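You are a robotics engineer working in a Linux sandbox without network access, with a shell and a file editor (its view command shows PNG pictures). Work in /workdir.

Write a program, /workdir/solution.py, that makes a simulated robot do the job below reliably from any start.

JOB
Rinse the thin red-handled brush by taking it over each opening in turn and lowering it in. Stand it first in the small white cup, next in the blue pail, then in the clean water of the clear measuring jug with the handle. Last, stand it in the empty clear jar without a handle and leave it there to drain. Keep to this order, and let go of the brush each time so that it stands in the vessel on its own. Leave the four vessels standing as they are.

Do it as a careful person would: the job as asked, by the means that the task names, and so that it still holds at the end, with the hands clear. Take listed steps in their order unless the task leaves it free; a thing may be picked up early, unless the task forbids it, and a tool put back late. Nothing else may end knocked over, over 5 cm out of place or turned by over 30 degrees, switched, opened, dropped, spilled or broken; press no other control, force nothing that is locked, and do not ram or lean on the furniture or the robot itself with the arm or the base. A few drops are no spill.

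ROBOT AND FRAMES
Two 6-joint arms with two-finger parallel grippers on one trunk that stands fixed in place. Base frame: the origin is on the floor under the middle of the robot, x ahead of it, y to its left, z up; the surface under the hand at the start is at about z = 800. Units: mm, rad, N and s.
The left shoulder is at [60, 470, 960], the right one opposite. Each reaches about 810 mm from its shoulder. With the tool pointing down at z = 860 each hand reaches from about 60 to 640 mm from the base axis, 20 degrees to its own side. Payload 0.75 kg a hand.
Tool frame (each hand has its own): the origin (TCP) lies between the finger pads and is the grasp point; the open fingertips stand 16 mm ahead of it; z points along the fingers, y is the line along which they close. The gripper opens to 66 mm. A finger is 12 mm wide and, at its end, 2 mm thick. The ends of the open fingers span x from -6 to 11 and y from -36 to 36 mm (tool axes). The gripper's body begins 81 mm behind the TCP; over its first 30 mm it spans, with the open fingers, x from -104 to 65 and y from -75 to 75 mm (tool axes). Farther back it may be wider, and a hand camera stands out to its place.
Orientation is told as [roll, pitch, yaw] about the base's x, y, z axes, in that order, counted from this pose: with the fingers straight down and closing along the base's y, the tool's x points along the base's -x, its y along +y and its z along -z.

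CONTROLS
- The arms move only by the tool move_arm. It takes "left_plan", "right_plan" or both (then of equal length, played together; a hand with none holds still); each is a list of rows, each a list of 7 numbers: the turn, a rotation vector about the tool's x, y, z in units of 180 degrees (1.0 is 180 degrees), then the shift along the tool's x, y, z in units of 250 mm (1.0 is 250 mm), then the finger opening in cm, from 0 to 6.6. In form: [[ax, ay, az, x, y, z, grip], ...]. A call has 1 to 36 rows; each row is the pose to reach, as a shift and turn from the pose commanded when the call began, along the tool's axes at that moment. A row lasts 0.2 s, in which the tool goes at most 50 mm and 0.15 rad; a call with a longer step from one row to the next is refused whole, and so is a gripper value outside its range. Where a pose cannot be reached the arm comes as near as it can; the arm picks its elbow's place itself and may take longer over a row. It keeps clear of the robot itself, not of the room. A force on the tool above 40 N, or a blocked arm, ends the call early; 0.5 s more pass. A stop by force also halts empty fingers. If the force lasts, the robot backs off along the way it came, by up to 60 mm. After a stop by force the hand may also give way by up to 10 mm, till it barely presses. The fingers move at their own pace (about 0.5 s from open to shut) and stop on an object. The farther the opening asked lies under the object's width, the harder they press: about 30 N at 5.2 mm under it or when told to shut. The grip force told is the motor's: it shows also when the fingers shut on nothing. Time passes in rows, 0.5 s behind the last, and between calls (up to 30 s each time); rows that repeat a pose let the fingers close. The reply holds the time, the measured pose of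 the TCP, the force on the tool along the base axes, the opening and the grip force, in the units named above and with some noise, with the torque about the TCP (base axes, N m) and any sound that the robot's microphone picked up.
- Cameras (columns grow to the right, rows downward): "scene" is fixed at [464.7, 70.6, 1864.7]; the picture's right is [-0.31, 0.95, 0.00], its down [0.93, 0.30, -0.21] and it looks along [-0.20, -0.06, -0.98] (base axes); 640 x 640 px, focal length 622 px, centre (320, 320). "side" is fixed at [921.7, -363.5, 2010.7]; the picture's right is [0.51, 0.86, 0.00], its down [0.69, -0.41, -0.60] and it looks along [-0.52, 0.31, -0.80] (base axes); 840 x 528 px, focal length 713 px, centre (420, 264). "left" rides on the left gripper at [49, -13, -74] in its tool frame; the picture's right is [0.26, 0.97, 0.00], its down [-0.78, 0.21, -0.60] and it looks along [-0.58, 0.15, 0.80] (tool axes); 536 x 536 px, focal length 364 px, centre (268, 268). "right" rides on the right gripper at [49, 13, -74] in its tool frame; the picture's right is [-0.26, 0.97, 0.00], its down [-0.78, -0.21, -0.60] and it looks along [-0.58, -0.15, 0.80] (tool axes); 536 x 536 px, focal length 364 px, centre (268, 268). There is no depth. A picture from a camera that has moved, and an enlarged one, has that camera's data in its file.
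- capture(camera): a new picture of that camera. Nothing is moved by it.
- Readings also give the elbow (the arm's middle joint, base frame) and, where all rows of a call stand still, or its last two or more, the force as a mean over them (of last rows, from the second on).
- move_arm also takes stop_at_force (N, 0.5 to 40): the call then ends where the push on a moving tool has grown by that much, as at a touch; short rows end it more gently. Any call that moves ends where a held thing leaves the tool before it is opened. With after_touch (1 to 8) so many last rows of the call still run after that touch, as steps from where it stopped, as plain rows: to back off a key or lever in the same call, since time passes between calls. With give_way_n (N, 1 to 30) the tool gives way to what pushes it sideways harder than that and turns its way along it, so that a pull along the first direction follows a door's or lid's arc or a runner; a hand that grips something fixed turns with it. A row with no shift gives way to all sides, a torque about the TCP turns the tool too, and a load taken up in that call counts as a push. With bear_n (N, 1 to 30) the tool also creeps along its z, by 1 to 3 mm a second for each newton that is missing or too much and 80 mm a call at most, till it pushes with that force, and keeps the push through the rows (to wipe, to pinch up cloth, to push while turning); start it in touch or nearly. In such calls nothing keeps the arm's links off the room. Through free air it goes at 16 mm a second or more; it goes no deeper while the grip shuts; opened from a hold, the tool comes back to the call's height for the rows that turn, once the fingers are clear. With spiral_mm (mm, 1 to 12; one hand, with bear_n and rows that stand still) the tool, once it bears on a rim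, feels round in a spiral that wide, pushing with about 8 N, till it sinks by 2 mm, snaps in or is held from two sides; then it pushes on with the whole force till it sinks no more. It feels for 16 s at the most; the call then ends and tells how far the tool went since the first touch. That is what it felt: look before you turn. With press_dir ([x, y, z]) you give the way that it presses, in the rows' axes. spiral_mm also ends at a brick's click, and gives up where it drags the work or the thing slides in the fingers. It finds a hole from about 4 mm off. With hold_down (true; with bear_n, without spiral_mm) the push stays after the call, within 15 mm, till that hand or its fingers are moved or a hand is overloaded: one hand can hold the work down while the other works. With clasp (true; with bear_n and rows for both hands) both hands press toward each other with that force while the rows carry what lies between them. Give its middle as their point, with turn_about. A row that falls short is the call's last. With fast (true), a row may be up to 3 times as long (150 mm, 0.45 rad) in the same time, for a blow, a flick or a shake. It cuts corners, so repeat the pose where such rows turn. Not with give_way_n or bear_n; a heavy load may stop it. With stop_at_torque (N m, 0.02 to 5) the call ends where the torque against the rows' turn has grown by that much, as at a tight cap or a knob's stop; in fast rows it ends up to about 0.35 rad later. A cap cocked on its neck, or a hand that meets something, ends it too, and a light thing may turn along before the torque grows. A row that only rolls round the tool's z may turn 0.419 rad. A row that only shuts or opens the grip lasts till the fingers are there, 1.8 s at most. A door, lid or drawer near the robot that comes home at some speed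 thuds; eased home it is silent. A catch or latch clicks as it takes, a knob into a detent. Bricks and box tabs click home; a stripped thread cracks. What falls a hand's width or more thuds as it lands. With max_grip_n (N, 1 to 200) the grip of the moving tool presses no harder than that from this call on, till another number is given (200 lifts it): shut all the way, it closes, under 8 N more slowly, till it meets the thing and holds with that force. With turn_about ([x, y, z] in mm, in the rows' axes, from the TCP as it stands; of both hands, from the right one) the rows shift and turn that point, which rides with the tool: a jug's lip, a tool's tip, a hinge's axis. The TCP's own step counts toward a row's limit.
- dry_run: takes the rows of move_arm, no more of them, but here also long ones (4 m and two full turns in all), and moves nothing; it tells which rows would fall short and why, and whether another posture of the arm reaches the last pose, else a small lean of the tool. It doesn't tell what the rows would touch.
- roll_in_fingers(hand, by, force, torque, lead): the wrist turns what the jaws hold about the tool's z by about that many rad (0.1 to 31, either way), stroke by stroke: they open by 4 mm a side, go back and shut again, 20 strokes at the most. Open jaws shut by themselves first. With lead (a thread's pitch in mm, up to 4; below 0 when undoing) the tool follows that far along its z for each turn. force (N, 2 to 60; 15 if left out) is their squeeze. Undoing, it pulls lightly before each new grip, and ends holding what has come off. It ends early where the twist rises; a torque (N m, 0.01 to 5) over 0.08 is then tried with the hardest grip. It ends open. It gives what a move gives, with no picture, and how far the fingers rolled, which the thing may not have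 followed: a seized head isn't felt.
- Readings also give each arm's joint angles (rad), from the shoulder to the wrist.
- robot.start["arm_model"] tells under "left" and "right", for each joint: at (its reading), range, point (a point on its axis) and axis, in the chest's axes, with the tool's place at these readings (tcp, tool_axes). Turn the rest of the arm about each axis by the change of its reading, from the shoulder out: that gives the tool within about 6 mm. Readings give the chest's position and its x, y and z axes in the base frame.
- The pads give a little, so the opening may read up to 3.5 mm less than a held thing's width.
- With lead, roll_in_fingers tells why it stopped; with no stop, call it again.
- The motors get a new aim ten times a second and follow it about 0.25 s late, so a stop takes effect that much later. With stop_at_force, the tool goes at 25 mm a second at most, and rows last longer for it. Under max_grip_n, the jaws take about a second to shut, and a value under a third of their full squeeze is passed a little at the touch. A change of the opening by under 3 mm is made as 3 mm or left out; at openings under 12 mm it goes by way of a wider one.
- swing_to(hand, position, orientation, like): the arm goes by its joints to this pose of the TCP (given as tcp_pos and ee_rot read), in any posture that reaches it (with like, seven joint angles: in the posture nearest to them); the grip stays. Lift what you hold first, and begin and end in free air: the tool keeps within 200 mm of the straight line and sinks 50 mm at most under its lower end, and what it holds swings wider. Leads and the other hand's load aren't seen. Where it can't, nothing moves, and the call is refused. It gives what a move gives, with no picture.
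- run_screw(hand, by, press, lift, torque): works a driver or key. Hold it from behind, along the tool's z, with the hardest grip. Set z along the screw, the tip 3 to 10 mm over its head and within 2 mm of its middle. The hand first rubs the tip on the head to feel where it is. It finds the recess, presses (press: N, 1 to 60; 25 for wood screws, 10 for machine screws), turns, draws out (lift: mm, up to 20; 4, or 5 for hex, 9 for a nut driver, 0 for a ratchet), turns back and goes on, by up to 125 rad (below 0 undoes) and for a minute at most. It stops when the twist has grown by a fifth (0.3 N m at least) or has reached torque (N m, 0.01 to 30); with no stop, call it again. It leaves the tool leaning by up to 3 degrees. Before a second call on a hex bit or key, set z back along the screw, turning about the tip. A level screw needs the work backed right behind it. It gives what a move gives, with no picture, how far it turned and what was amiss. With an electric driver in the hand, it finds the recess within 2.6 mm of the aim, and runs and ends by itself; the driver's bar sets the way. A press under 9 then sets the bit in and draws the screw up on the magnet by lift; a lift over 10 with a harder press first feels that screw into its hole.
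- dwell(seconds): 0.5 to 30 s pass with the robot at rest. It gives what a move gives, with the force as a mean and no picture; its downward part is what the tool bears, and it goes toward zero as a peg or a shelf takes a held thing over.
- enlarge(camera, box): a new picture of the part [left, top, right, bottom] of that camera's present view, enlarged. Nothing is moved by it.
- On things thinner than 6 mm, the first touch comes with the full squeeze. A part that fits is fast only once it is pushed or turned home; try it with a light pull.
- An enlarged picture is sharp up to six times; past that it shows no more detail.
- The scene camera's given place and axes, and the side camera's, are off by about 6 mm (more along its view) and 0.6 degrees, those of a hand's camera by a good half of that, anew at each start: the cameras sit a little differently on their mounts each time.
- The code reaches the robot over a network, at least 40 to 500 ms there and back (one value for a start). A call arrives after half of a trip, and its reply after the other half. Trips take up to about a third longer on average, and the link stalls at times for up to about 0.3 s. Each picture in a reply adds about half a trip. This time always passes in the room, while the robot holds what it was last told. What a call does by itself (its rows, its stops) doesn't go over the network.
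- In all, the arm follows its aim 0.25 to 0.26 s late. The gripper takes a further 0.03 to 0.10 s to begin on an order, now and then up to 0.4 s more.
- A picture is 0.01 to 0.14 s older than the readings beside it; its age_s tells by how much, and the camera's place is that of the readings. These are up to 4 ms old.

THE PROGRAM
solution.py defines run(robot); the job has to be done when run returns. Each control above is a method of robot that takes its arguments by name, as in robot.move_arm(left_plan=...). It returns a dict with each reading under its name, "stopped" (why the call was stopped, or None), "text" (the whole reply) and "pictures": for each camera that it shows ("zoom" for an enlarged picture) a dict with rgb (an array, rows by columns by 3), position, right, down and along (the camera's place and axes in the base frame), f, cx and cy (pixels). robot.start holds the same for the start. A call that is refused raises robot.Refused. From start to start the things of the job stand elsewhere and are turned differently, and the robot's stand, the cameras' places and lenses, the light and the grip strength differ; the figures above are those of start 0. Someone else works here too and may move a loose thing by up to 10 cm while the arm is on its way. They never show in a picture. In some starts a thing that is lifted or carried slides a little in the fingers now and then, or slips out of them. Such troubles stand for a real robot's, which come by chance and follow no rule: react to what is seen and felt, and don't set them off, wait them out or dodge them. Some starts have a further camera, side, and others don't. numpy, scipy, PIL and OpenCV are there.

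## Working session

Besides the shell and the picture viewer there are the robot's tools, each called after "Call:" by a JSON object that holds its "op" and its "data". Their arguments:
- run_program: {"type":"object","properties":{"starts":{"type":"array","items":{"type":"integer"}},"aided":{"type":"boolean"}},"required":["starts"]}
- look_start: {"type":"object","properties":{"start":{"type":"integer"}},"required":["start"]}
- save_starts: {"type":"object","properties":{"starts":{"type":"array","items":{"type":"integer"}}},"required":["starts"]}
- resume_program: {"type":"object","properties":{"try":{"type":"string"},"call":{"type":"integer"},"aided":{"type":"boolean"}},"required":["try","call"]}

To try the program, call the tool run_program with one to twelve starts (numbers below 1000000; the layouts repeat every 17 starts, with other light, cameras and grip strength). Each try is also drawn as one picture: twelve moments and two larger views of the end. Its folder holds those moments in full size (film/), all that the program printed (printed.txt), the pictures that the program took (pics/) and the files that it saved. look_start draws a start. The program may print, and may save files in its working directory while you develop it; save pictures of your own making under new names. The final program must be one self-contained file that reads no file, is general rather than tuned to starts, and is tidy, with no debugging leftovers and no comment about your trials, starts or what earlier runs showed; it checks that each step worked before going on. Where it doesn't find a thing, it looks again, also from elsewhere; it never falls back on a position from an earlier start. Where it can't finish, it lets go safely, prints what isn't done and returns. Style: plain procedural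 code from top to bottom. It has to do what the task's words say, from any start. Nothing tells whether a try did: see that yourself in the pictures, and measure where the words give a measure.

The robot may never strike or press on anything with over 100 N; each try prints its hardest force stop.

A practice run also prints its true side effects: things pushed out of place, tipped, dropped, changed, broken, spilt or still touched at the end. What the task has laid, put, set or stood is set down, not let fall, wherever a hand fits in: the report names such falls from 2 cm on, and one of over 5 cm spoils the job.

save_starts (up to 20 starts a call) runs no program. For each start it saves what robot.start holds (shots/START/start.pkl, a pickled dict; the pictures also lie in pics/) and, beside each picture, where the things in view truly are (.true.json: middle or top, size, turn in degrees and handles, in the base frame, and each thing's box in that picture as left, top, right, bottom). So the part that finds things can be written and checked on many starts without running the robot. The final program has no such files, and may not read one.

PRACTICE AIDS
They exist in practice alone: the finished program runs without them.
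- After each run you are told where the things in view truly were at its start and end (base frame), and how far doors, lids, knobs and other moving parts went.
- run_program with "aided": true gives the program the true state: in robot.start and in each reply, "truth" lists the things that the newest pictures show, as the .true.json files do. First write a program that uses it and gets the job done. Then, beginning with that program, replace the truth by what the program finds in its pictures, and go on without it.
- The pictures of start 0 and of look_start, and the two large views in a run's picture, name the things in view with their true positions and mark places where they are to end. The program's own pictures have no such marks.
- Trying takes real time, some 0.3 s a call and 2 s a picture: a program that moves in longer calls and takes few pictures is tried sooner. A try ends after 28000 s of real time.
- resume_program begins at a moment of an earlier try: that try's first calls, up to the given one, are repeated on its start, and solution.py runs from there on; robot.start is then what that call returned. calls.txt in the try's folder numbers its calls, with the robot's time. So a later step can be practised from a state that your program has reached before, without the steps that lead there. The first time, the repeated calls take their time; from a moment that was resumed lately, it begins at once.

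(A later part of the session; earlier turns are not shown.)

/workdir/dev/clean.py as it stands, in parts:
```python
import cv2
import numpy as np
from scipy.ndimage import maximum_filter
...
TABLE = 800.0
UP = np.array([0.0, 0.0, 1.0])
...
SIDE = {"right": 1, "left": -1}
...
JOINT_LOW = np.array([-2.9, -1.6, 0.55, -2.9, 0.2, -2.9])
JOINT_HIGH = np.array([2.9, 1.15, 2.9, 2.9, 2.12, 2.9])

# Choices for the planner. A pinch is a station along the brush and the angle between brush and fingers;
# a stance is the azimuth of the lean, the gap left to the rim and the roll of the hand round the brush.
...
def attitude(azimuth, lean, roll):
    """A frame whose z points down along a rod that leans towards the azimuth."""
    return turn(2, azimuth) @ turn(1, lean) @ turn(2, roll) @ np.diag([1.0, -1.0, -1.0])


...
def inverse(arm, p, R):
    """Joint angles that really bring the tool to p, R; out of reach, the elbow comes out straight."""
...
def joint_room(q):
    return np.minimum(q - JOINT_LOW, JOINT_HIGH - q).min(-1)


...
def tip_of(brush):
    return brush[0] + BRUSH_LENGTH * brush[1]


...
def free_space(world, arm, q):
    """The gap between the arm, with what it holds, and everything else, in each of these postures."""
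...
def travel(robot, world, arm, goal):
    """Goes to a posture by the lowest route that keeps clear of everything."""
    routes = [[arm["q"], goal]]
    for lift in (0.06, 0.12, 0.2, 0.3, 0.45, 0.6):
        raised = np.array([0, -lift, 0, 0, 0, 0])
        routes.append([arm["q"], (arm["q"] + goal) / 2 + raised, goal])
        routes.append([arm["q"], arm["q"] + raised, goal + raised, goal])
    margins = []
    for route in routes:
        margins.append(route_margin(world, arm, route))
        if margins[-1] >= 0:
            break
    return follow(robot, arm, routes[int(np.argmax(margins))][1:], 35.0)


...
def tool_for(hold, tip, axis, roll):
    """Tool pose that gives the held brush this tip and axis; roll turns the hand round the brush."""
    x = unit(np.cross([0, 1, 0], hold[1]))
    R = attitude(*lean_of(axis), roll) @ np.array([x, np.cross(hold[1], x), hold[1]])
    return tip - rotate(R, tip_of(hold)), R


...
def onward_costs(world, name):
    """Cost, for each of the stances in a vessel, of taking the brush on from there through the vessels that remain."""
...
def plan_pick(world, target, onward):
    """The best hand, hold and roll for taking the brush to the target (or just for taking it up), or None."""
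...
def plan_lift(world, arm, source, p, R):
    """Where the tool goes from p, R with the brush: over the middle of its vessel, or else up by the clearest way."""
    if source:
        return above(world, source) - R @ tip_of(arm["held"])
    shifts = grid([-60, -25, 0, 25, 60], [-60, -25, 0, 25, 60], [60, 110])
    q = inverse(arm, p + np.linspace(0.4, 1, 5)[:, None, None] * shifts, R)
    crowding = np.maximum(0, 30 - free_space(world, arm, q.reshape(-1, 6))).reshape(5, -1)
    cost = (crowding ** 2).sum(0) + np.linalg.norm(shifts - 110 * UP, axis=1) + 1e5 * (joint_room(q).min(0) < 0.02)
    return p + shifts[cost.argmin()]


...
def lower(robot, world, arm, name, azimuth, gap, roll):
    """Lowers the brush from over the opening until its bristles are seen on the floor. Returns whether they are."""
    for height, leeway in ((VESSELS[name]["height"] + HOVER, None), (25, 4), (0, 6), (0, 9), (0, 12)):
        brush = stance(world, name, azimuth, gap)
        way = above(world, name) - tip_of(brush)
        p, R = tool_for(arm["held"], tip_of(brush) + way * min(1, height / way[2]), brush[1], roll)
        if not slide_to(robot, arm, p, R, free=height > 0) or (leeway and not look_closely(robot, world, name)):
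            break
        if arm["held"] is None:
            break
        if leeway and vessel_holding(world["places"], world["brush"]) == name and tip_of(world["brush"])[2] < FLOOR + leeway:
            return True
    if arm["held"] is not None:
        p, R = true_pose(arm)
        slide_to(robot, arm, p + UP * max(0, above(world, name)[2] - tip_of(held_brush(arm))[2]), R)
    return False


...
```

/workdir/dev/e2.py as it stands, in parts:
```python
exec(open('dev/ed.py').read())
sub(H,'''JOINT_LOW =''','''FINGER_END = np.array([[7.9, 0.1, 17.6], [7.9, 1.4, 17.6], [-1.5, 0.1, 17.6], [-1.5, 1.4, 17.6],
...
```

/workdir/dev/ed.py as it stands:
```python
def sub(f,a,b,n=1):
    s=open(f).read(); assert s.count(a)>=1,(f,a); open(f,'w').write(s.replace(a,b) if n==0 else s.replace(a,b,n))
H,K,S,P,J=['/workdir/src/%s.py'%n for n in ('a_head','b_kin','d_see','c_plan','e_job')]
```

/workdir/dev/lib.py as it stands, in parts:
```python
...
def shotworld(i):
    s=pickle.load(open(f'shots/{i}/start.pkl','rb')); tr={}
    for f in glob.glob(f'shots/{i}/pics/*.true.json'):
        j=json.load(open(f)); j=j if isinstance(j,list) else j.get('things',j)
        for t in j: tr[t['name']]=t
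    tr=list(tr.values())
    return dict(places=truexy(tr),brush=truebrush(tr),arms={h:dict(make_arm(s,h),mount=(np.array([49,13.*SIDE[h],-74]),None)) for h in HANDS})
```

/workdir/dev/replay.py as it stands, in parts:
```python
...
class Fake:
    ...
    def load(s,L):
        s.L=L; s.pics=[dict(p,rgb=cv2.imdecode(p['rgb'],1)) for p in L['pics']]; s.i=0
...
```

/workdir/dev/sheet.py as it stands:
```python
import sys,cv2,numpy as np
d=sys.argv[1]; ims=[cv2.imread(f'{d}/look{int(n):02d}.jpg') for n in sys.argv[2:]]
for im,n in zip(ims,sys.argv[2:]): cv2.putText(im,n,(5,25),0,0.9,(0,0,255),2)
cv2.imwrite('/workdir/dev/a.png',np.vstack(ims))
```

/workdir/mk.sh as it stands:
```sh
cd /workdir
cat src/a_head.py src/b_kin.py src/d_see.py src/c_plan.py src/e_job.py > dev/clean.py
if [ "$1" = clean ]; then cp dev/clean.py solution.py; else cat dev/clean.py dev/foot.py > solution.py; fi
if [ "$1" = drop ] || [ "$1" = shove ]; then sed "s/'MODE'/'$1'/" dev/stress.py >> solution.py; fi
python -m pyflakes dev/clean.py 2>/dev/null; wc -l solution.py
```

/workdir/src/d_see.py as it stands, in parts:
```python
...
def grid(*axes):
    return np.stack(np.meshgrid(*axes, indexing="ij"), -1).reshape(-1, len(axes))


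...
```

```bash
cd /workdir && python - <<'EOF'
exec(open('dev/ed.py').read())
sub(J,'(25, 4), (0, 6), (0, 9), (0, 12)):','(25, 4), (0, 10), (0, 12)):')
EOF
awk '$1>=226 && $1<=241 && $1 ~ /^[0-9]+$/ {p=1} $1>241 && $1 ~ /^[0-9]+$/ {p=0} p' runs/022_start4039/log.txt | cut -c1-230; timeout 100 python dev/sheet.py runs/022_start4039 31 32 33
```

```text
226 459.7 slide_to True err [ 1.  -0.8  5.4] 0.5 deg F [-4.  6.  6.] 
227 461.3 slide_to True err [0. 0. 2.] 0.1 deg F [-2.  2.  6.] 
227 461.3 feel_down ends [ 1.  -0.8  4.6] 
228 462.5 set_fingers left True 6.5 F [-3.  4.  4.] 
229 464.7 slide_to True err [ 0.5  0.9 -1.5] 0.2 deg F [ 0.  0. -8.] 
230 466.9 slide_to True err [-1.8  0.4 -1.4] 0.3 deg F [-8. 22.  1.] 
234 468.3 LOOK 32 True t2.2 sup [[6, 123, 113, 70], [0, 102, 70, 14], [0, 9, 52, 1]] brush [32, 1, 13] others [36] strain 10 vis [714 649 130] seen pail,jug,jar
            left fix [-0.1 -1.   3.4  0.   0.2 -0.1] held [43.5  0.8 -6.2] -57 tipshift [ 0.6 -0.8  0. ] w 6.5
            tip [538.3 -22.7 864.3] lean 90 in None ERR butt [ 1.4 -0.3  1. ] tip [1.7 1.1 2.3] gauge [-5.3  1.7] truetip [71.9 74.6 62. ]
234 468.3 plan_stance jug: [195.  18.  30.] 
235 474.1 STOPPED move_arm stopped in row 3 (left hand): the held thing left the tool; the commanded pose is now the measured one | clock: 474.1 left_tcp_pos: [392.6, 25.1, 918.7] left_ee_rot: [0.412, -0.506, -0.284] left_ft_force
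235 474.1 travel left False q [-0.4  0.3  1.  -0.6  1.8 -1.2] err [ -22.3 -157.6 -227. ] margin -17 
239 475.4 LOOK 33 False t2.3 sup [[0, 89, 147, 71], [0, 102, 74, 13], [0, 6, 56, 2]] brush [39, 1, 27] others [-18, 0, 43] strain 6 vis [681 631 169] seen pail,jug,jar
            left fix [-0.7 -1.1  2.1 -0.2  0.3 -0.3]
            tip [553.5 -24.8 804.9] lean 90 in None ERR butt [ 1.3  1.  -0.3] tip [ 1.1  0.5 -0.1] gauge [-5.2  1.7] truetip [87.7 73.   5. ]
241 482.6 slide_to True err [ 0.5 -0.3 -4.9] 0.5 deg F [-9. 24. -5.] 
241 482.6 transfer =========== jug None t14.6
```

View /workdir/dev/a.png

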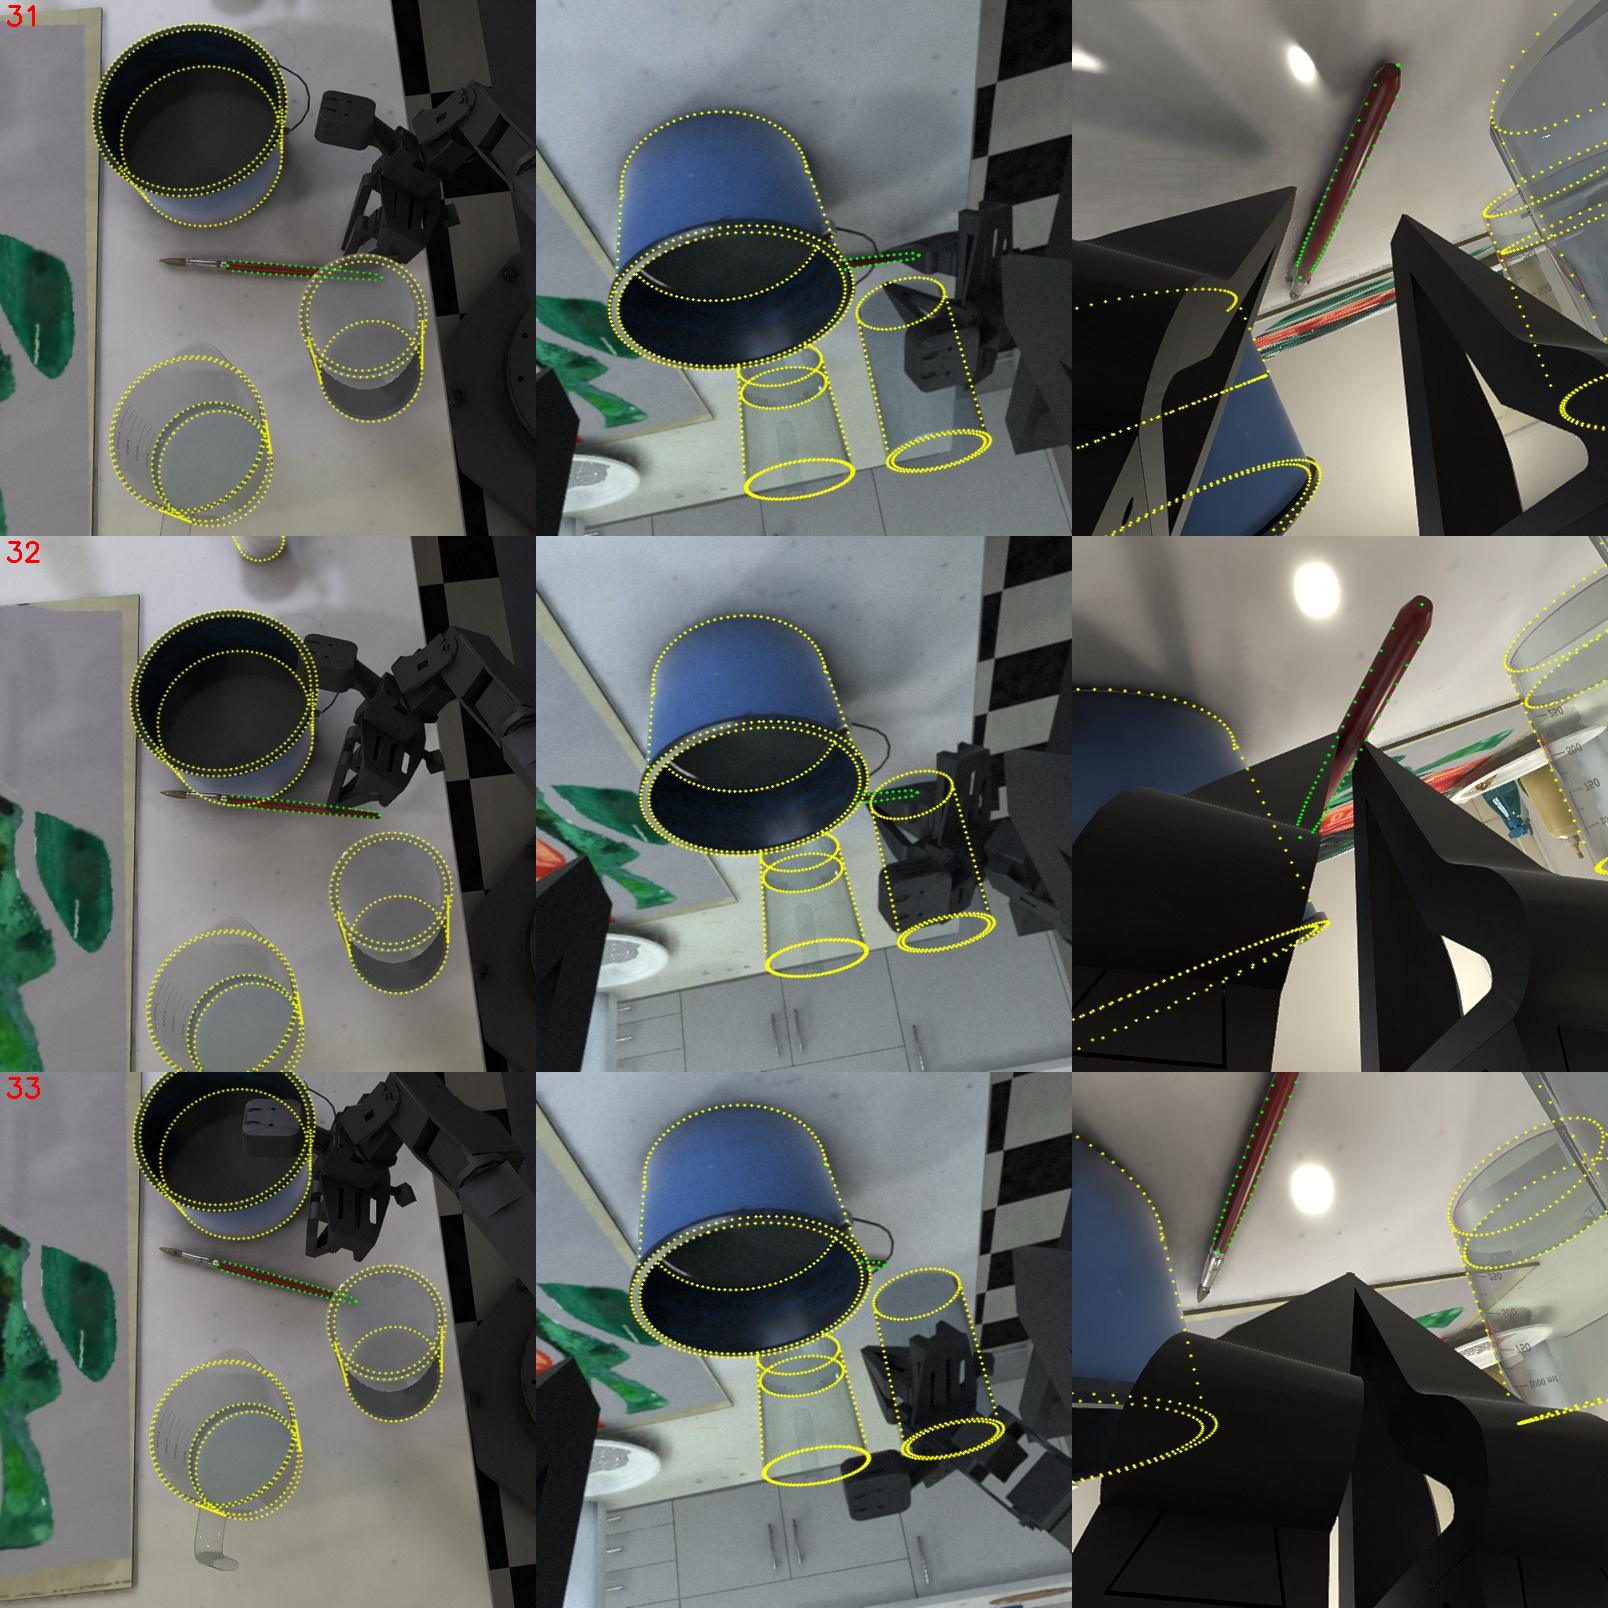

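```bash
cd /workdir && cat dev/lie4.py
```

```text
import os; os.environ['OMP_NUM_THREADS']=os.environ['OPENBLAS_NUM_THREADS']='1'
exec(open('dev/lib.py').read())
R=pickle.load(open('dev/lie_a.pkl','rb'))+pickle.load(open('dev/lie_b.pkl','rb'))
W={i:shotworld(i) for i in range(17)}; out=[]
for r in R[int(sys.argv[1])::2]:
    w=dict(W[r[0]],brush=r[2]); pl=plan_pick(w,None,0)
    if pl is None: out.append((r[1],None)); continue
    arm,hold,roll=pl; p,Rr=tool_for(hold,tip_of(r[2]),r[2][1],roll); arm['held']=hold
    g=plan_lift(w,arm,None,p,Rr); q=inverse(arm,p+np.linspace(.4,1,7)[:,None]*(g-p),Rr)
    out.append((r[1],(np.degrees(abs(np.arcsin(np.sin(roll)))),free_space(w,arm,q).min(),joint_room(q).min(),*(g-p)))); arm['held']=None
for k in ('drop','moved'):
    A=np.array([o for kk,o in out if kk==k and o]); print(k,'none %.1f%%'%(100*np.mean([o is None for kk,o in out if kk==k])),'rolled',np.mean(A[:,0]>1).round(2),'gap pct',np.percentile(A[:,1],[0,2,5,10,25,50]),'room',A[:,2].min(),'low',np.mean(A[:,5]<100).round(2))
```

```bash
cd /workdir && cat > dev/lie5.py <<'EOF'
import os; os.environ['OMP_NUM_THREADS']=os.environ['OPENBLAS_NUM_THREADS']='1'
exec(open('dev/lib.py').read())
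R=pickle.load(open('dev/lie_a.pkl','rb'))+pickle.load(open('dev/lie_b.pkl','rb'))
W={i:shotworld(i) for i in range(17)}
for w in W.values():
    for a in w['arms'].values():
        side=-SIDE[a['name']]; a['q']=inverse(a,np.array([400,side*500.,TABLE+360]),attitude(side*np.pi/2,0.55,0))
def lift(world,arm,p,R,heights,raises,power):
    shifts=grid([-60,-25,0,25,60],[-60,-25,0,25,60],heights)
    q=inverse(arm,p+np.linspace(0.3,1,8)[:,None,None]*shifts,R); room=joint_room(q).min(0)
    if raises: q=np.vstack([q,q[-1]-np.outer(raises,[0,1,0,0,0,0])[:,None]])
    c=np.maximum(0,30-free_space(world,arm,q.reshape(-1,6))).reshape(len(q),-1)
    cost=((c**2).sum(0) if power==0 else 5*c.max(0)**2)+np.linalg.norm(shifts-110*UP,axis=1)+1e5*(room<0.02)
    return p+shifts[cost.argmin()]
V={'old':lambda w,a,p,R:plan_lift(w,a,None,p,R),
   'raise':lambda w,a,p,R:lift(w,a,p,R,[60,110],[.04,.08,.12,.18,.25],0),
   'raise max':lambda w,a,p,R:lift(w,a,p,R,[60,110],[.04,.08,.12,.18,.25],1),
   'raise max 170':lambda w,a,p,R:lift(w,a,p,R,[60,110,170],[.04,.08,.12,.18,.25],1),
   'max 170':lambda w,a,p,R:lift(w,a,p,R,[110,170],[],1)}
out=[]
for r in R[int(sys.argv[1])::2]:
    w=dict(W[r[0]],brush=r[2]); pl=plan_pick(w,None,0)
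    if pl is None: continue
    arm,hold,roll=pl; p,Rr=tool_for(hold,tip_of(r[2]),r[2][1],roll); arm['held']=hold; o={}
    for k,f in V.items():
        g=f(w,arm,p,Rr); q=inverse(arm,p+np.linspace(.2,1,17)[:,None]*(g-p),Rr)
        up=q[-1]-np.outer(np.linspace(0,.45,20),[0,1,0,0,0,0])
        o[k]=(free_space(w,arm,q).min(),free_space(w,arm,up).min(),joint_room(q).min(),*(g-p))
    out.append(o); arm['held']=None
    pickle.dump(out,open(f'dev/lie5_{sys.argv[1]}.pkl','wb'))
EOF
(timeout 540 python dev/lie5.py 0 & timeout 540 python dev/lie5.py 1; wait); python - <<'EOF'
import pickle,numpy as np
np.set_printoptions(precision=1,suppress=True,linewidth=200)
O=sum([pickle.load(open(f'/workdir/dev/lie5_{i}.pkl','rb')) for i in (0,1)],[])
for k in O[0]:
    A=np.array([o[k] for o in O]); g=A[:,:2].min(1)
    print('%-14s'%k,len(A),'lift',np.percentile(A[:,0],[0,2,5,10,25]),'after',np.percentile(A[:,1],[0,2,5,10,25]),'<0: %.3f <4: %.3f'%((g<0).mean(),(g<4).mean()),'no room %.3f'%(A[:,2]<0.02).mean(),'straight110 %.2f'%(np.abs(A[:,3:]-[0,0,110]).max(1)<1).mean())
EOF
```

```text
old            496 lift [-35.8 -13.3  -4.8   0.    8.8] after [-7.  -6.6 -4.6 -1.8 27.6] <0: 0.179 <4: 0.214 no room 0.000 straight110 0.21
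raise          496 lift [-37.3 -12.4  -5.2   0.6   8.9] after [-6.9 -5.5  1.6 14.2 31.5] <0: 0.135 <4: 0.175 no room 0.000 straight110 0.19
raise max      496 lift [-35.8 -10.3  -4.6   0.9   8.7] after [-6.9 -4.7 -1.2  8.2 26.3] <0: 0.113 <4: 0.153 no room 0.000 straight110 0.17
raise max 170  496 lift [-25.3  -7.6  -4.8   0.8  10. ] after [-6.9 -2.4  6.1 17.1 33.3] <0: 0.107 <4: 0.139 no room 0.000 straight110 0.16
max 170        496 lift [-25.3  -7.6  -6.8   1.8   9.4] after [-6.9 -3.8  0.7 18.  35.9] <0: 0.129 <4: 0.157 no room 0.000 straight110 0.17
```

```bash
cd /workdir && python - <<'EOF'
exec(open('dev/ed.py').read())
sub(P,'''    shifts = grid([-60, -25, 0, 25, 60], [-60, -25, 0, 25, 60], [60, 110])
    q = inverse(arm, p + np.linspace(0.4, 1, 5)[:, None, None] * shifts, R)
    crowding = np.maximum(0, 30 - free_space(world, arm, q.reshape(-1, 6))).reshape(5, -1)
    cost = (crowding ** 2).sum(0) + np.linalg.norm(shifts - 110 * UP, axis=1) + 1e5 * (joint_room(q).min(0) < 0.02)
''','''    shifts = grid([-60, -25, 0, 25, 60], [-60, -25, 0, 25, 60], [60, 110, 170])
    q = inverse(arm, p + np.linspace(0.3, 1, 8)[:, None, None] * shifts, R)
    way_out = q[-1] + np.linspace(0.04, 0.25, 5)[:, None, None] * SHOULDER_UP
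    gap = free_space(world, arm, np.vstack([q, way_out]).reshape(-1, 6)).reshape(-1, len(shifts)).min(0)
    cost = 5 * np.maximum(0, 30 - gap) ** 2 + np.linalg.norm(shifts - 110 * UP, axis=1) + 1e5 * (joint_room(q).min(0) < 0.02)
''')
sub(K,'''    for lift in (0.06, 0.12, 0.2, 0.3, 0.45, 0.6):
        raised = np.array([0, -lift, 0, 0, 0, 0])
''','''    for raised in np.outer([0.06, 0.12, 0.2, 0.3, 0.45, 0.6], SHOULDER_UP):
''')
sub(H,'''JOINT_HIGH = np.array([2.9, 1.15, 2.9, 2.9, 2.12, 2.9])
''','''JOINT_HIGH = np.array([2.9, 1.15, 2.9, 2.9, 2.12, 2.9])
SHOULDER_UP = np.array([0, -1, 0, 0, 0, 0])
''')
EOF
cat > dev/lie6.py <<'EOF'
import os; os.environ['OMP_NUM_THREADS']=os.environ['OPENBLAS_NUM_THREADS']='1'
exec(open('dev/lib.py').read())
for i in range(17):
    w=shotworld(i)
    for a in w['arms'].values():
        side=-SIDE[a['name']]; a['q']=inverse(a,np.array([400,side*500.,TABLE+360]),attitude(side*np.pi/2,0.55,0))
    arm,hold,roll=plan_pick(w,'cup',onward_costs(w,'cup')); p,R=tool_for(hold,tip_of(w['brush']),w['brush'][1],roll); arm['held']=hold
    t=time.process_time(); g=plan_lift(w,arm,None,p,R); t=time.process_time()-t; q=inverse(arm,p+np.linspace(.3,1,17)[:,None]*(g-p),R)
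    print(i,arm['name'],g-p,'gap %.0f room %.2f t %.2f'%(free_space(w,arm,q).min(),joint_room(q).min(),t))
EOF
(timeout 500 python dev/lie6.py > dev/o1.txt & SRC=/workdir/dev/src_v8 timeout 500 python dev/lie6.py > dev/o2.txt; wait); paste dev/o2.txt dev/o1.txt | tr -s ' '; awk 'length>130' src/*.py
```

```text
0 right [-60. 0. 110.] gap 24 room 0.51 t 0.08	0 right [-60. -60. 110.] gap 34 room 0.48 t 0.59
1 right [ 0. -25. 110.] gap 25 room 0.54 t 0.10	1 right [ 25. -60. 110.] gap 29 room 0.59 t 0.55
2 right [ 0. -25. 110.] gap 22 room 0.52 t 0.11	2 right [ 0. -60. 170.] gap 31 room 0.59 t 0.57
3 right [-25. 0. 110.] gap 33 room 0.47 t 0.14	3 right [-25. 0. 110.] gap 33 room 0.47 t 0.51
4 right [-25. 0. 110.] gap 33 room 0.48 t 0.14	4 right [-25. 0. 110.] gap 33 room 0.48 t 0.58
5 right [-25. 0. 110.] gap 33 room 0.46 t 0.12	5 right [-25. 0. 110.] gap 33 room 0.46 t 0.59
6 right [-25. 0. 110.] gap 33 room 0.56 t 0.12	6 right [-25. 0. 110.] gap 33 room 0.56 t 0.49
7 right [-25. -60. 110.] gap 19 room 0.48 t 0.10	7 right [-60. -60. 170.] gap 26 room 0.51 t 0.38
8 right [-25. 0. 110.] gap 33 room 0.60 t 0.09	8 right [-25. 0. 110.] gap 33 room 0.60 t 0.40
9 right [-25. 0. 110.] gap 18 room 0.50 t 0.10	9 right [-60. 25. 110.] gap 28 room 0.39 t 0.41
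10 right [-25. 0. 110.] gap 27 room 0.57 t 0.10	10 right [-60. 0. 110.] gap 34 room 0.56 t 0.46
11 right [ 0. -25. 110.] gap 25 room 0.54 t 0.13	11 right [ 25. -60. 110.] gap 29 room 0.59 t 0.52
12 right [-25. 0. 110.] gap 29 room 0.68 t 0.09	12 right [-25. 0. 110.] gap 29 room 0.68 t 0.49
13 right [-25. 0. 110.] gap 24 room 0.47 t 0.08	13 right [-25. -25. 110.] gap 29 room 0.47 t 0.54
14 right [ 0. -25. 110.] gap 25 room 0.55 t 0.08	14 right [ 25. -60. 110.] gap 29 room 0.55 t 0.44
15 right [-25. -25. 110.] gap 26 room 0.56 t 0.13	15 right [-60. -25. 110.] gap 33 room 0.54 t 0.44
16 right [-25. 0. 110.] gap 30 room 0.57 t 0.09	16 right [-25. 0. 110.] gap 30 room 0.57 t 0.43
```

```bash
cd /workdir && python - <<'EOF'
exec(open('dev/ed.py').read())
sub(H,'import cv2\n','''"""Rinses the red brush: stands it in the cup, the pail and the jug in turn, and leaves it standing in the jar.

Each look fits the outlines of the vessels, the brush and the fingers to the pictures of three cameras, which also
tells where the hands really are. Each transfer chooses a hand and a hold, takes the brush up, carries it over the
next opening, lowers it to the floor of the vessel, lets go, and looks whether it stands there."""

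import cv2
''')
EOF
cp -r src dev/src_v9 && sh mk.sh drop && awk 'length>130' src/*.py
```

```text
1358 solution.py
```

Call:
{"op": "run_program", "data": {"starts": [4039,4050,4059,4060,4061,4062,4063,4064,4065,4066,4067,4068], "aided": true}}

```text
start 4039: the program ran to its end; ended at 820 s after 404 calls; force stops 0; side effects: none; picture: runs/023_start4039/film.png
truly, at the start (base frame, mm): red round brush middle [350.0, -270.0, 805.0], turned 90.0 degrees; mixing cup middle [438.0, -338.0, 836.0], turned -173.0 degrees; water pail middle [468.0, -100.0, 856.0], turned 90.0 degrees; measuring jug middle [483.0, 213.0, 872.0], turned 78.0 degrees; clear water jar middle [336.0, 130.0, 885.0], turned -3.0 degrees; pail's wire loop middle [372.0, -105.0, 898.0], turned to -0.0 degrees (shut 0.0, open 85.0)
truly, at the end (base frame, mm): red round brush middle [329.0, 135.0, 900.0], turned -31.0 degrees; mixing cup middle [436.0, -338.0, 836.0], turned -171.0 degrees; water pail middle [468.0, -100.0, 856.0], turned 90.0 degrees; measuring jug middle [483.0, 213.0, 872.0], turned 78.0 degrees; clear water jar middle [337.0, 130.0, 885.0], turned -3.0 degrees; hair dryer middle [641.0, -770.0, 835.0], turned 0.0 degrees
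truly, parts that move: pail's wire loop turns from 0 (shut) to 85 (open) degrees: -0 at the start, -0 to -0 on the way, -0 at the end; dryer switch slides from 0 (shut) to 13 (open) mm: 0 at the start, 0 to 0 on the way, 0 at the end
Done: the brush has stood in the cup, the pail and the jug, and is left in the jar.

start 4050: the program ran to its end; ended at 620 s after 247 calls; force stops 0; side effects: round brush was dropped, not set down; picture: runs/023_start4050/film.png
truly, at the start (base frame, mm): red round brush middle [350.0, -220.0, 805.0], turned 90.0 degrees; mixing cup middle [519.0, -214.0, 836.0], turned -55.0 degrees; water pail middle [468.0, -50.0, 856.0], turned 90.0 degrees; measuring jug middle [449.0, 237.0, 872.0], turned -91.0 degrees; clear water jar middle [306.0, 78.0, 885.0], turned 86.0 degrees; pail's wire loop middle [372.0, -55.0, 898.0], turned to -0.0 degrees (shut 0.0, open 85.0)
truly, at the end (base frame, mm): red round brush middle [464.0, 37.0, 805.0], turned -151.0 degrees; mixing cup middle [517.0, -213.0, 836.0], turned -55.0 degrees; water pail middle [468.0, -50.0, 856.0], turned 90.0 degrees; measuring jug middle [449.0, 237.0, 872.0], turned -90.0 degrees; clear water jar middle [306.0, 78.0, 885.0], turned 86.0 degrees
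truly, parts that move: pail's wire loop turns from 0 (shut) to 85 (open) degrees: -0 at the start, -0 to -0 on the way, -0 at the end
Not done: the brush has yet to be stood in the jug, jar

start 4059: the program ran to its end; ended at 504 s after 264 calls; force stops 0; side effects: none; picture: runs/023_start4059/film.png
truly, at the start (base frame, mm): red round brush middle [350.0, -120.0, 805.0], turned 90.0 degrees; mixing cup middle [434.0, -88.0, 836.0], turned 9.0 degrees; water pail middle [468.0, 50.0, 856.0], turned 90.0 degrees; measuring jug middle [491.0, 343.0, 872.0], turned 97.0 degrees; clear water jar middle [321.0, 233.0, 885.0], turned -3.0 degrees; pail's wire loop middle [372.0, 45.0, 898.0], turned to -0.0 degrees (shut 0.0, open 85.0); hair dryer cord middle [434.0, -675.0, 807.0]; hair dryer plug middle [320.0, -848.0, 930.0], turned 180.0 degrees
truly, at the end (base frame, mm): red round brush middle [324.0, 225.0, 899.0], turned 89.0 degrees; mixing cup middle [434.0, -87.0, 836.0], turned 9.0 degrees; water pail middle [468.0, 50.0, 856.0], turned 90.0 degrees; measuring jug middle [491.0, 342.0, 872.0], turned 97.0 degrees; clear water jar middle [321.0, 233.0, 885.0], turned -3.0 degrees; hair dryer cord middle [434.0, -675.0, 807.0]; hair dryer middle [641.0, -620.0, 835.0], turned 0.0 degrees; hair dryer plug middle [320.0, -848.0, 930.0], turned 180.0 degrees
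truly, parts that move: pail's wire loop turns from 0 (shut) to 85 (open) degrees: -0 at the start, -0 to -0 on the way, -0 at the end; dryer switch slides from 0 (shut) to 13 (open) mm: 0 at the start, 0 to 0 on the way, 0 at the end
Done: the brush has stood in the cup, the pail and the jug, and is left in the jar.

start 4060: the program ran to its end; ended at 426 s after 227 calls; force stops 0; side effects: none; picture: runs/023_start4060/film.png
truly, at the start (base frame, mm): red round brush middle [300.0, -170.0, 805.0], turned 90.0 degrees; mixing cup middle [456.0, -189.0, 836.0], turned 99.0 degrees; water pail middle [418.0, 0.0, 856.0], turned 90.0 degrees; measuring jug middle [392.0, 311.0, 872.0], turned 158.0 degrees; clear water jar middle [280.0, 120.0, 885.0], turned 90.0 degrees; pail's wire loop middle [322.0, -5.0, 898.0], turned to -0.0 degrees (shut 0.0, open 85.0)
truly, at the end (base frame, mm): red round brush middle [273.0, 113.0, 900.0], turned 33.0 degrees; mixing cup middle [455.0, -188.0, 836.0], turned 99.0 degrees; water pail middle [418.0, 0.0, 856.0], turned 90.0 degrees; measuring jug middle [392.0, 311.0, 872.0], turned 158.0 degrees; clear water jar middle [280.0, 120.0, 885.0], turned 90.0 degrees; hair dryer middle [591.0, -670.0, 835.0], turned 0.0 degrees; hair dryer cord middle [384.0, -725.0, 807.0]
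truly, parts that move: pail's wire loop turns from 0 (shut) to 85 (open) degrees: -0 at the start, -0 to -0 on the way, -0 at the end
Done: the brush has stood in the cup, the pail and the jug, and is left in the jar.

start 4061: the program ran to its end; ended at 514 s after 276 calls; force stops 0; side effects: none; picture: runs/023_start4061/film.png
truly, at the start (base frame, mm): red round brush middle [400.0, -170.0, 805.0], turned 90.0 degrees; mixing cup middle [511.0, -238.0, 836.0], turned 36.0 degrees; water pail middle [521.0, -34.0, 856.0], turned -94.0 degrees; measuring jug middle [558.0, 192.0, 872.0], turned 92.0 degrees; clear water jar middle [368.0, 164.0, 885.0], turned -104.0 degrees; pail's wire loop middle [617.0, -36.0, 898.0], turned to -0.0 degrees (shut 0.0, open 85.0)
truly, at the end (base frame, mm): red round brush middle [367.0, 171.0, 899.0], turned -93.0 degrees; mixing cup middle [510.0, -238.0, 836.0], turned 36.0 degrees; water pail middle [521.0, -34.0, 856.0], turned -94.0 degrees; measuring jug middle [557.0, 192.0, 872.0], turned 92.0 degrees; clear water jar middle [368.0, 164.0, 885.0], turned -104.0 degrees; hair dryer cord middle [484.0, -725.0, 807.0]; hair dryer plug middle [370.0, -898.0, 930.0], turned 180.0 degrees; hair dryer middle [691.0, -670.0, 835.0], turned 0.0 degrees
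truly, parts that move: pail's wire loop turns from 0 (shut) to 85 (open) degrees: -0 at the start, -0 to -0 on the way, -0 at the end; dryer switch slides from 0 (shut) to 13 (open) mm: 0 at the start, 0 to 0 on the way, 0 at the end
Done: the brush has stood in the cup, the pail and the jug, and is left in the jar.

start 4062: the program ran to its end; ended at 238 s after 126 calls; force stops 0; side effects: round brush on the floor; round brush was dropped, not set down; picture: runs/023_start4062/film.png
truly, at the start (base frame, mm): red round brush middle [400.0, -120.0, 805.0], turned 90.0 degrees; mixing cup middle [500.0, -95.0, 836.0], turned -70.0 degrees; water pail middle [518.0, 50.0, 856.0], turned 90.0 degrees; measuring jug middle [460.0, 369.0, 872.0], turned 124.0 degrees; clear water jar middle [360.0, 78.0, 885.0], turned -9.0 degrees; pail's wire loop middle [422.0, 45.0, 898.0], turned to -0.0 degrees (shut 0.0, open 85.0)
truly, at the end (base frame, mm): red round brush middle [304.0, -16.0, 31.0], turned 158.0 degrees; mixing cup middle [500.0, -95.0, 836.0], turned -70.0 degrees; water pail middle [518.0, 50.0, 856.0], turned 90.0 degrees; measuring jug middle [460.0, 369.0, 872.0], turned 124.0 degrees; clear water jar middle [360.0, 78.0, 885.0], turned -9.0 degrees; hair dryer plug middle [370.0, -848.0, 930.0], turned -180.0 degrees; hair dryer cord middle [485.0, -675.0, 807.0]
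truly, parts that move: pail's wire loop turns from 0 (shut) to 85 (open) degrees: -0 at the start, -0 to -0 on the way, -0 at the end; dryer switch slides from 0 (shut) to 13 (open) mm: 0 at the start, 0 to 0 on the way, 0 at the end
Not done: the brush has yet to be stood in the pail, jug, jar

start 4063: the program ran to its end; ended at 544 s after 304 calls; force stops 0; side effects: none; picture: runs/023_start4063/film.png
truly, at the start (base frame, mm): red round brush middle [350.0, -220.0, 805.0], turned 90.0 degrees; mixing cup middle [434.0, -233.0, 836.0], turned 59.0 degrees; water pail middle [468.0, -50.0, 856.0], turned 90.0 degrees; measuring jug middle [480.0, 165.0, 872.0], turned 90.0 degrees; clear water jar middle [310.0, 169.0, 885.0], turned 101.0 degrees; pail's wire loop middle [372.0, -55.0, 898.0], turned to -0.0 degrees (shut 0.0, open 85.0)
truly, at the end (base frame, mm): red round brush middle [306.0, 162.0, 899.0], turned 62.0 degrees; mixing cup middle [434.0, -233.0, 836.0], turned 59.0 degrees; water pail middle [468.0, -50.0, 856.0], turned 90.0 degrees; measuring jug middle [479.0, 166.0, 872.0], turned 91.0 degrees; clear water jar middle [310.0, 169.0, 885.0], turned 101.0 degrees; hair dryer middle [641.0, -720.0, 835.0], turned 0.0 degrees
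truly, parts that move: pail's wire loop turns from 0 (shut) to 85 (open) degrees: -0 at the start, -0 to -0 on the way, -0 at the end
Done: the brush has stood in the cup, the pail and the jug, and is left in the jar.

start 4064: the program ran to its end; ended at 566 s after 268 calls; force stops 0; side effects: none; picture: runs/023_start4064/film.png
truly, at the start (base frame, mm): red round brush middle [300.0, -120.0, 805.0], turned 90.0 degrees; mixing cup middle [434.0, -262.0, 836.0], turned 173.0 degrees; water pail middle [418.0, 50.0, 856.0], turned 90.0 degrees; measuring jug middle [419.0, 304.0, 872.0], turned 111.0 degrees; clear water jar middle [259.0, 243.0, 885.0], turned -5.0 degrees; pail's wire loop middle [322.0, 45.0, 898.0], turned to -0.0 degrees (shut 0.0, open 85.0)
truly, at the end (base frame, mm): red round brush middle [266.0, 250.0, 900.0], turned -134.0 degrees; mixing cup middle [432.0, -262.0, 836.0], turned 175.0 degrees; water pail middle [418.0, 50.0, 856.0], turned 90.0 degrees; measuring jug middle [419.0, 304.0, 872.0], turned 111.0 degrees; clear water jar middle [259.0, 243.0, 885.0], turned -5.0 degrees; hair dryer middle [591.0, -620.0, 835.0], turned 0.0 degrees; hair dryer cord middle [384.0, -675.0, 807.0]; hair dryer plug middle [270.0, -848.0, 930.0], turned 180.0 degrees
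truly, parts that move: pail's wire loop turns from 0 (shut) to 85 (open) degrees: -0 at the start, -0 to -0 on the way, -0 at the end; dryer switch slides from 0 (shut) to 13 (open) mm: 0 at the start, 0 to 0 on the way, 0 at the end
Done: the brush has stood in the cup, the pail and the jug, and is left in the jar.

start 4065: the program ran to its end; ended at 418 s after 226 calls; force stops 0; side effects: none; picture: runs/023_start4065/film.png
truly, at the start (base frame, mm): red round brush middle [300.0, -220.0, 805.0], turned 90.0 degrees; mixing cup middle [396.0, -194.0, 836.0], turned 15.0 degrees; water pail middle [409.0, -36.0, 856.0], turned -179.0 degrees; measuring jug middle [430.0, 165.0, 872.0], turned 90.0 degrees; clear water jar middle [275.0, 113.0, 885.0], turned -3.0 degrees; pail's wire loop middle [416.0, -132.0, 898.0], turned to -0.0 degrees (shut 0.0, open 85.0)
truly, at the end (base frame, mm): red round brush middle [267.0, 107.0, 900.0], turned 19.0 degrees; mixing cup middle [396.0, -194.0, 836.0], turned 15.0 degrees; water pail middle [409.0, -36.0, 856.0], turned -179.0 degrees; measuring jug middle [430.0, 165.0, 872.0], turned 90.0 degrees; clear water jar middle [275.0, 113.0, 885.0], turned -3.0 degrees; hair dryer middle [591.0, -720.0, 835.0], turned 0.0 degrees; hair dryer cord middle [384.0, -775.0, 807.0]
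truly, parts that move: pail's wire loop turns from 0 (shut) to 85 (open) degrees: -0 at the start, -0 to -0 on the way, -0 at the end
Done: the brush has stood in the cup, the pail and the jug, and is left in the jar.

start 4066: the program ran to its end; ended at 484 s after 269 calls; force stops 0; side effects: none; picture: runs/023_start4066/film.png
truly, at the start (base frame, mm): red round brush middle [350.0, -170.0, 805.0], turned 90.0 degrees; mixing cup middle [427.0, -288.0, 836.0], turned 155.0 degrees; water pail middle [468.0, 0.0, 856.0], turned 90.0 degrees; measuring jug middle [418.0, 301.0, 872.0], turned -33.0 degrees; clear water jar middle [330.0, 120.0, 885.0], turned 90.0 degrees; pail's wire loop middle [372.0, -5.0, 898.0], turned to -0.0 degrees (shut 0.0, open 85.0)
truly, at the end (base frame, mm): red round brush middle [330.0, 126.0, 899.0], turned -93.0 degrees; mixing cup middle [426.0, -288.0, 836.0], turned 156.0 degrees; water pail middle [468.0, 0.0, 856.0], turned 90.0 degrees; measuring jug middle [418.0, 301.0, 872.0], turned -33.0 degrees; clear water jar middle [330.0, 119.0, 885.0], turned 90.0 degrees; hair dryer middle [641.0, -670.0, 835.0], turned 0.0 degrees; hair dryer cord middle [435.0, -725.0, 807.0]
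truly, parts that move: pail's wire loop turns from 0 (shut) to 85 (open) degrees: -0 at the start, -0 to -0 on the way, -0 at the end; dryer switch slides from 0 (shut) to 13 (open) mm: 0 at the start, 0 to 0 on the way, 0 at the end
Done: the brush has stood in the cup, the pail and the jug, and is left in the jar.

start 4067: the program ran to its end; ended at 505 s after 264 calls; force stops 0; side effects: none; picture: runs/023_start4067/film.png
truly, at the start (base frame, mm): red round brush middle [350.0, -220.0, 805.0], turned 90.0 degrees; mixing cup middle [519.0, -214.0, 836.0], turned -55.0 degrees; water pail middle [468.0, -50.0, 856.0], turned 90.0 degrees; measuring jug middle [449.0, 237.0, 872.0], turned -91.0 degrees; clear water jar middle [306.0, 78.0, 885.0], turned 86.0 degrees; pail's wire loop middle [372.0, -55.0, 898.0], turned to -0.0 degrees (shut 0.0, open 85.0)
truly, at the end (base frame, mm): red round brush middle [298.0, 83.0, 900.0], turned -28.0 degrees; mixing cup middle [519.0, -214.0, 836.0], turned -55.0 degrees; water pail middle [468.0, -50.0, 856.0], turned 90.0 degrees; measuring jug middle [449.0, 237.0, 872.0], turned -90.0 degrees; clear water jar middle [306.0, 78.0, 885.0], turned 86.0 degrees; hair dryer middle [641.0, -720.0, 835.0], turned 0.0 degrees; dryer switch middle [603.0, -729.0, 855.0], slid to 0.0 (shut 0.0, open 13.0); hair dryer cord middle [434.0, -775.0, 807.0]
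truly, parts that move: pail's wire loop turns from 0 (shut) to 85 (open) degrees: -0 at the start, -0 to -0 on the way, -0 at the end; dryer switch slides from 0 (shut) to 13 (open) mm: 0 at the start, 0 to 0 on the way, 0 at the end
Done: the brush has stood in the cup, the pail and the jug, and is left in the jar.

start 4068: the program ran to its end; ended at 635 s after 311 calls; force stops 0; side effects: none; picture: runs/023_start4068/film.png
truly, at the start (base frame, mm): red round brush middle [350.0, -170.0, 805.0], turned 90.0 degrees; mixing cup middle [486.0, -231.0, 836.0], turned -20.0 degrees; water pail middle [468.0, 0.0, 856.0], turned 90.0 degrees; measuring jug middle [460.0, 312.0, 872.0], turned 53.0 degrees; clear water jar middle [330.0, 120.0, 885.0], turned 90.0 degrees; pail's wire loop middle [372.0, -5.0, 898.0], turned to -0.0 degrees (shut 0.0, open 85.0)
truly, at the end (base frame, mm): red round brush middle [329.0, 128.0, 899.0], turned -76.0 degrees; mixing cup middle [485.0, -230.0, 836.0], turned -20.0 degrees; water pail middle [468.0, 0.0, 856.0], turned 90.0 degrees; measuring jug middle [459.0, 312.0, 872.0], turned 53.0 degrees; clear water jar middle [330.0, 120.0, 885.0], turned 90.0 degrees; hair dryer middle [641.0, -670.0, 835.0], turned 0.0 degrees; hair dryer cord middle [435.0, -725.0, 807.0]
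truly, parts that move: pail's wire loop turns from 0 (shut) to 85 (open) degrees: -0 at the start, -0 to -0 on the way, -0 at the end; dryer switch slides from 0 (shut) to 13 (open) mm: 0 at the start, 0 to 0 on the way, 0 at the end
Done: the brush has stood in the cup, the pail and the jug, and is left in the jar.
```

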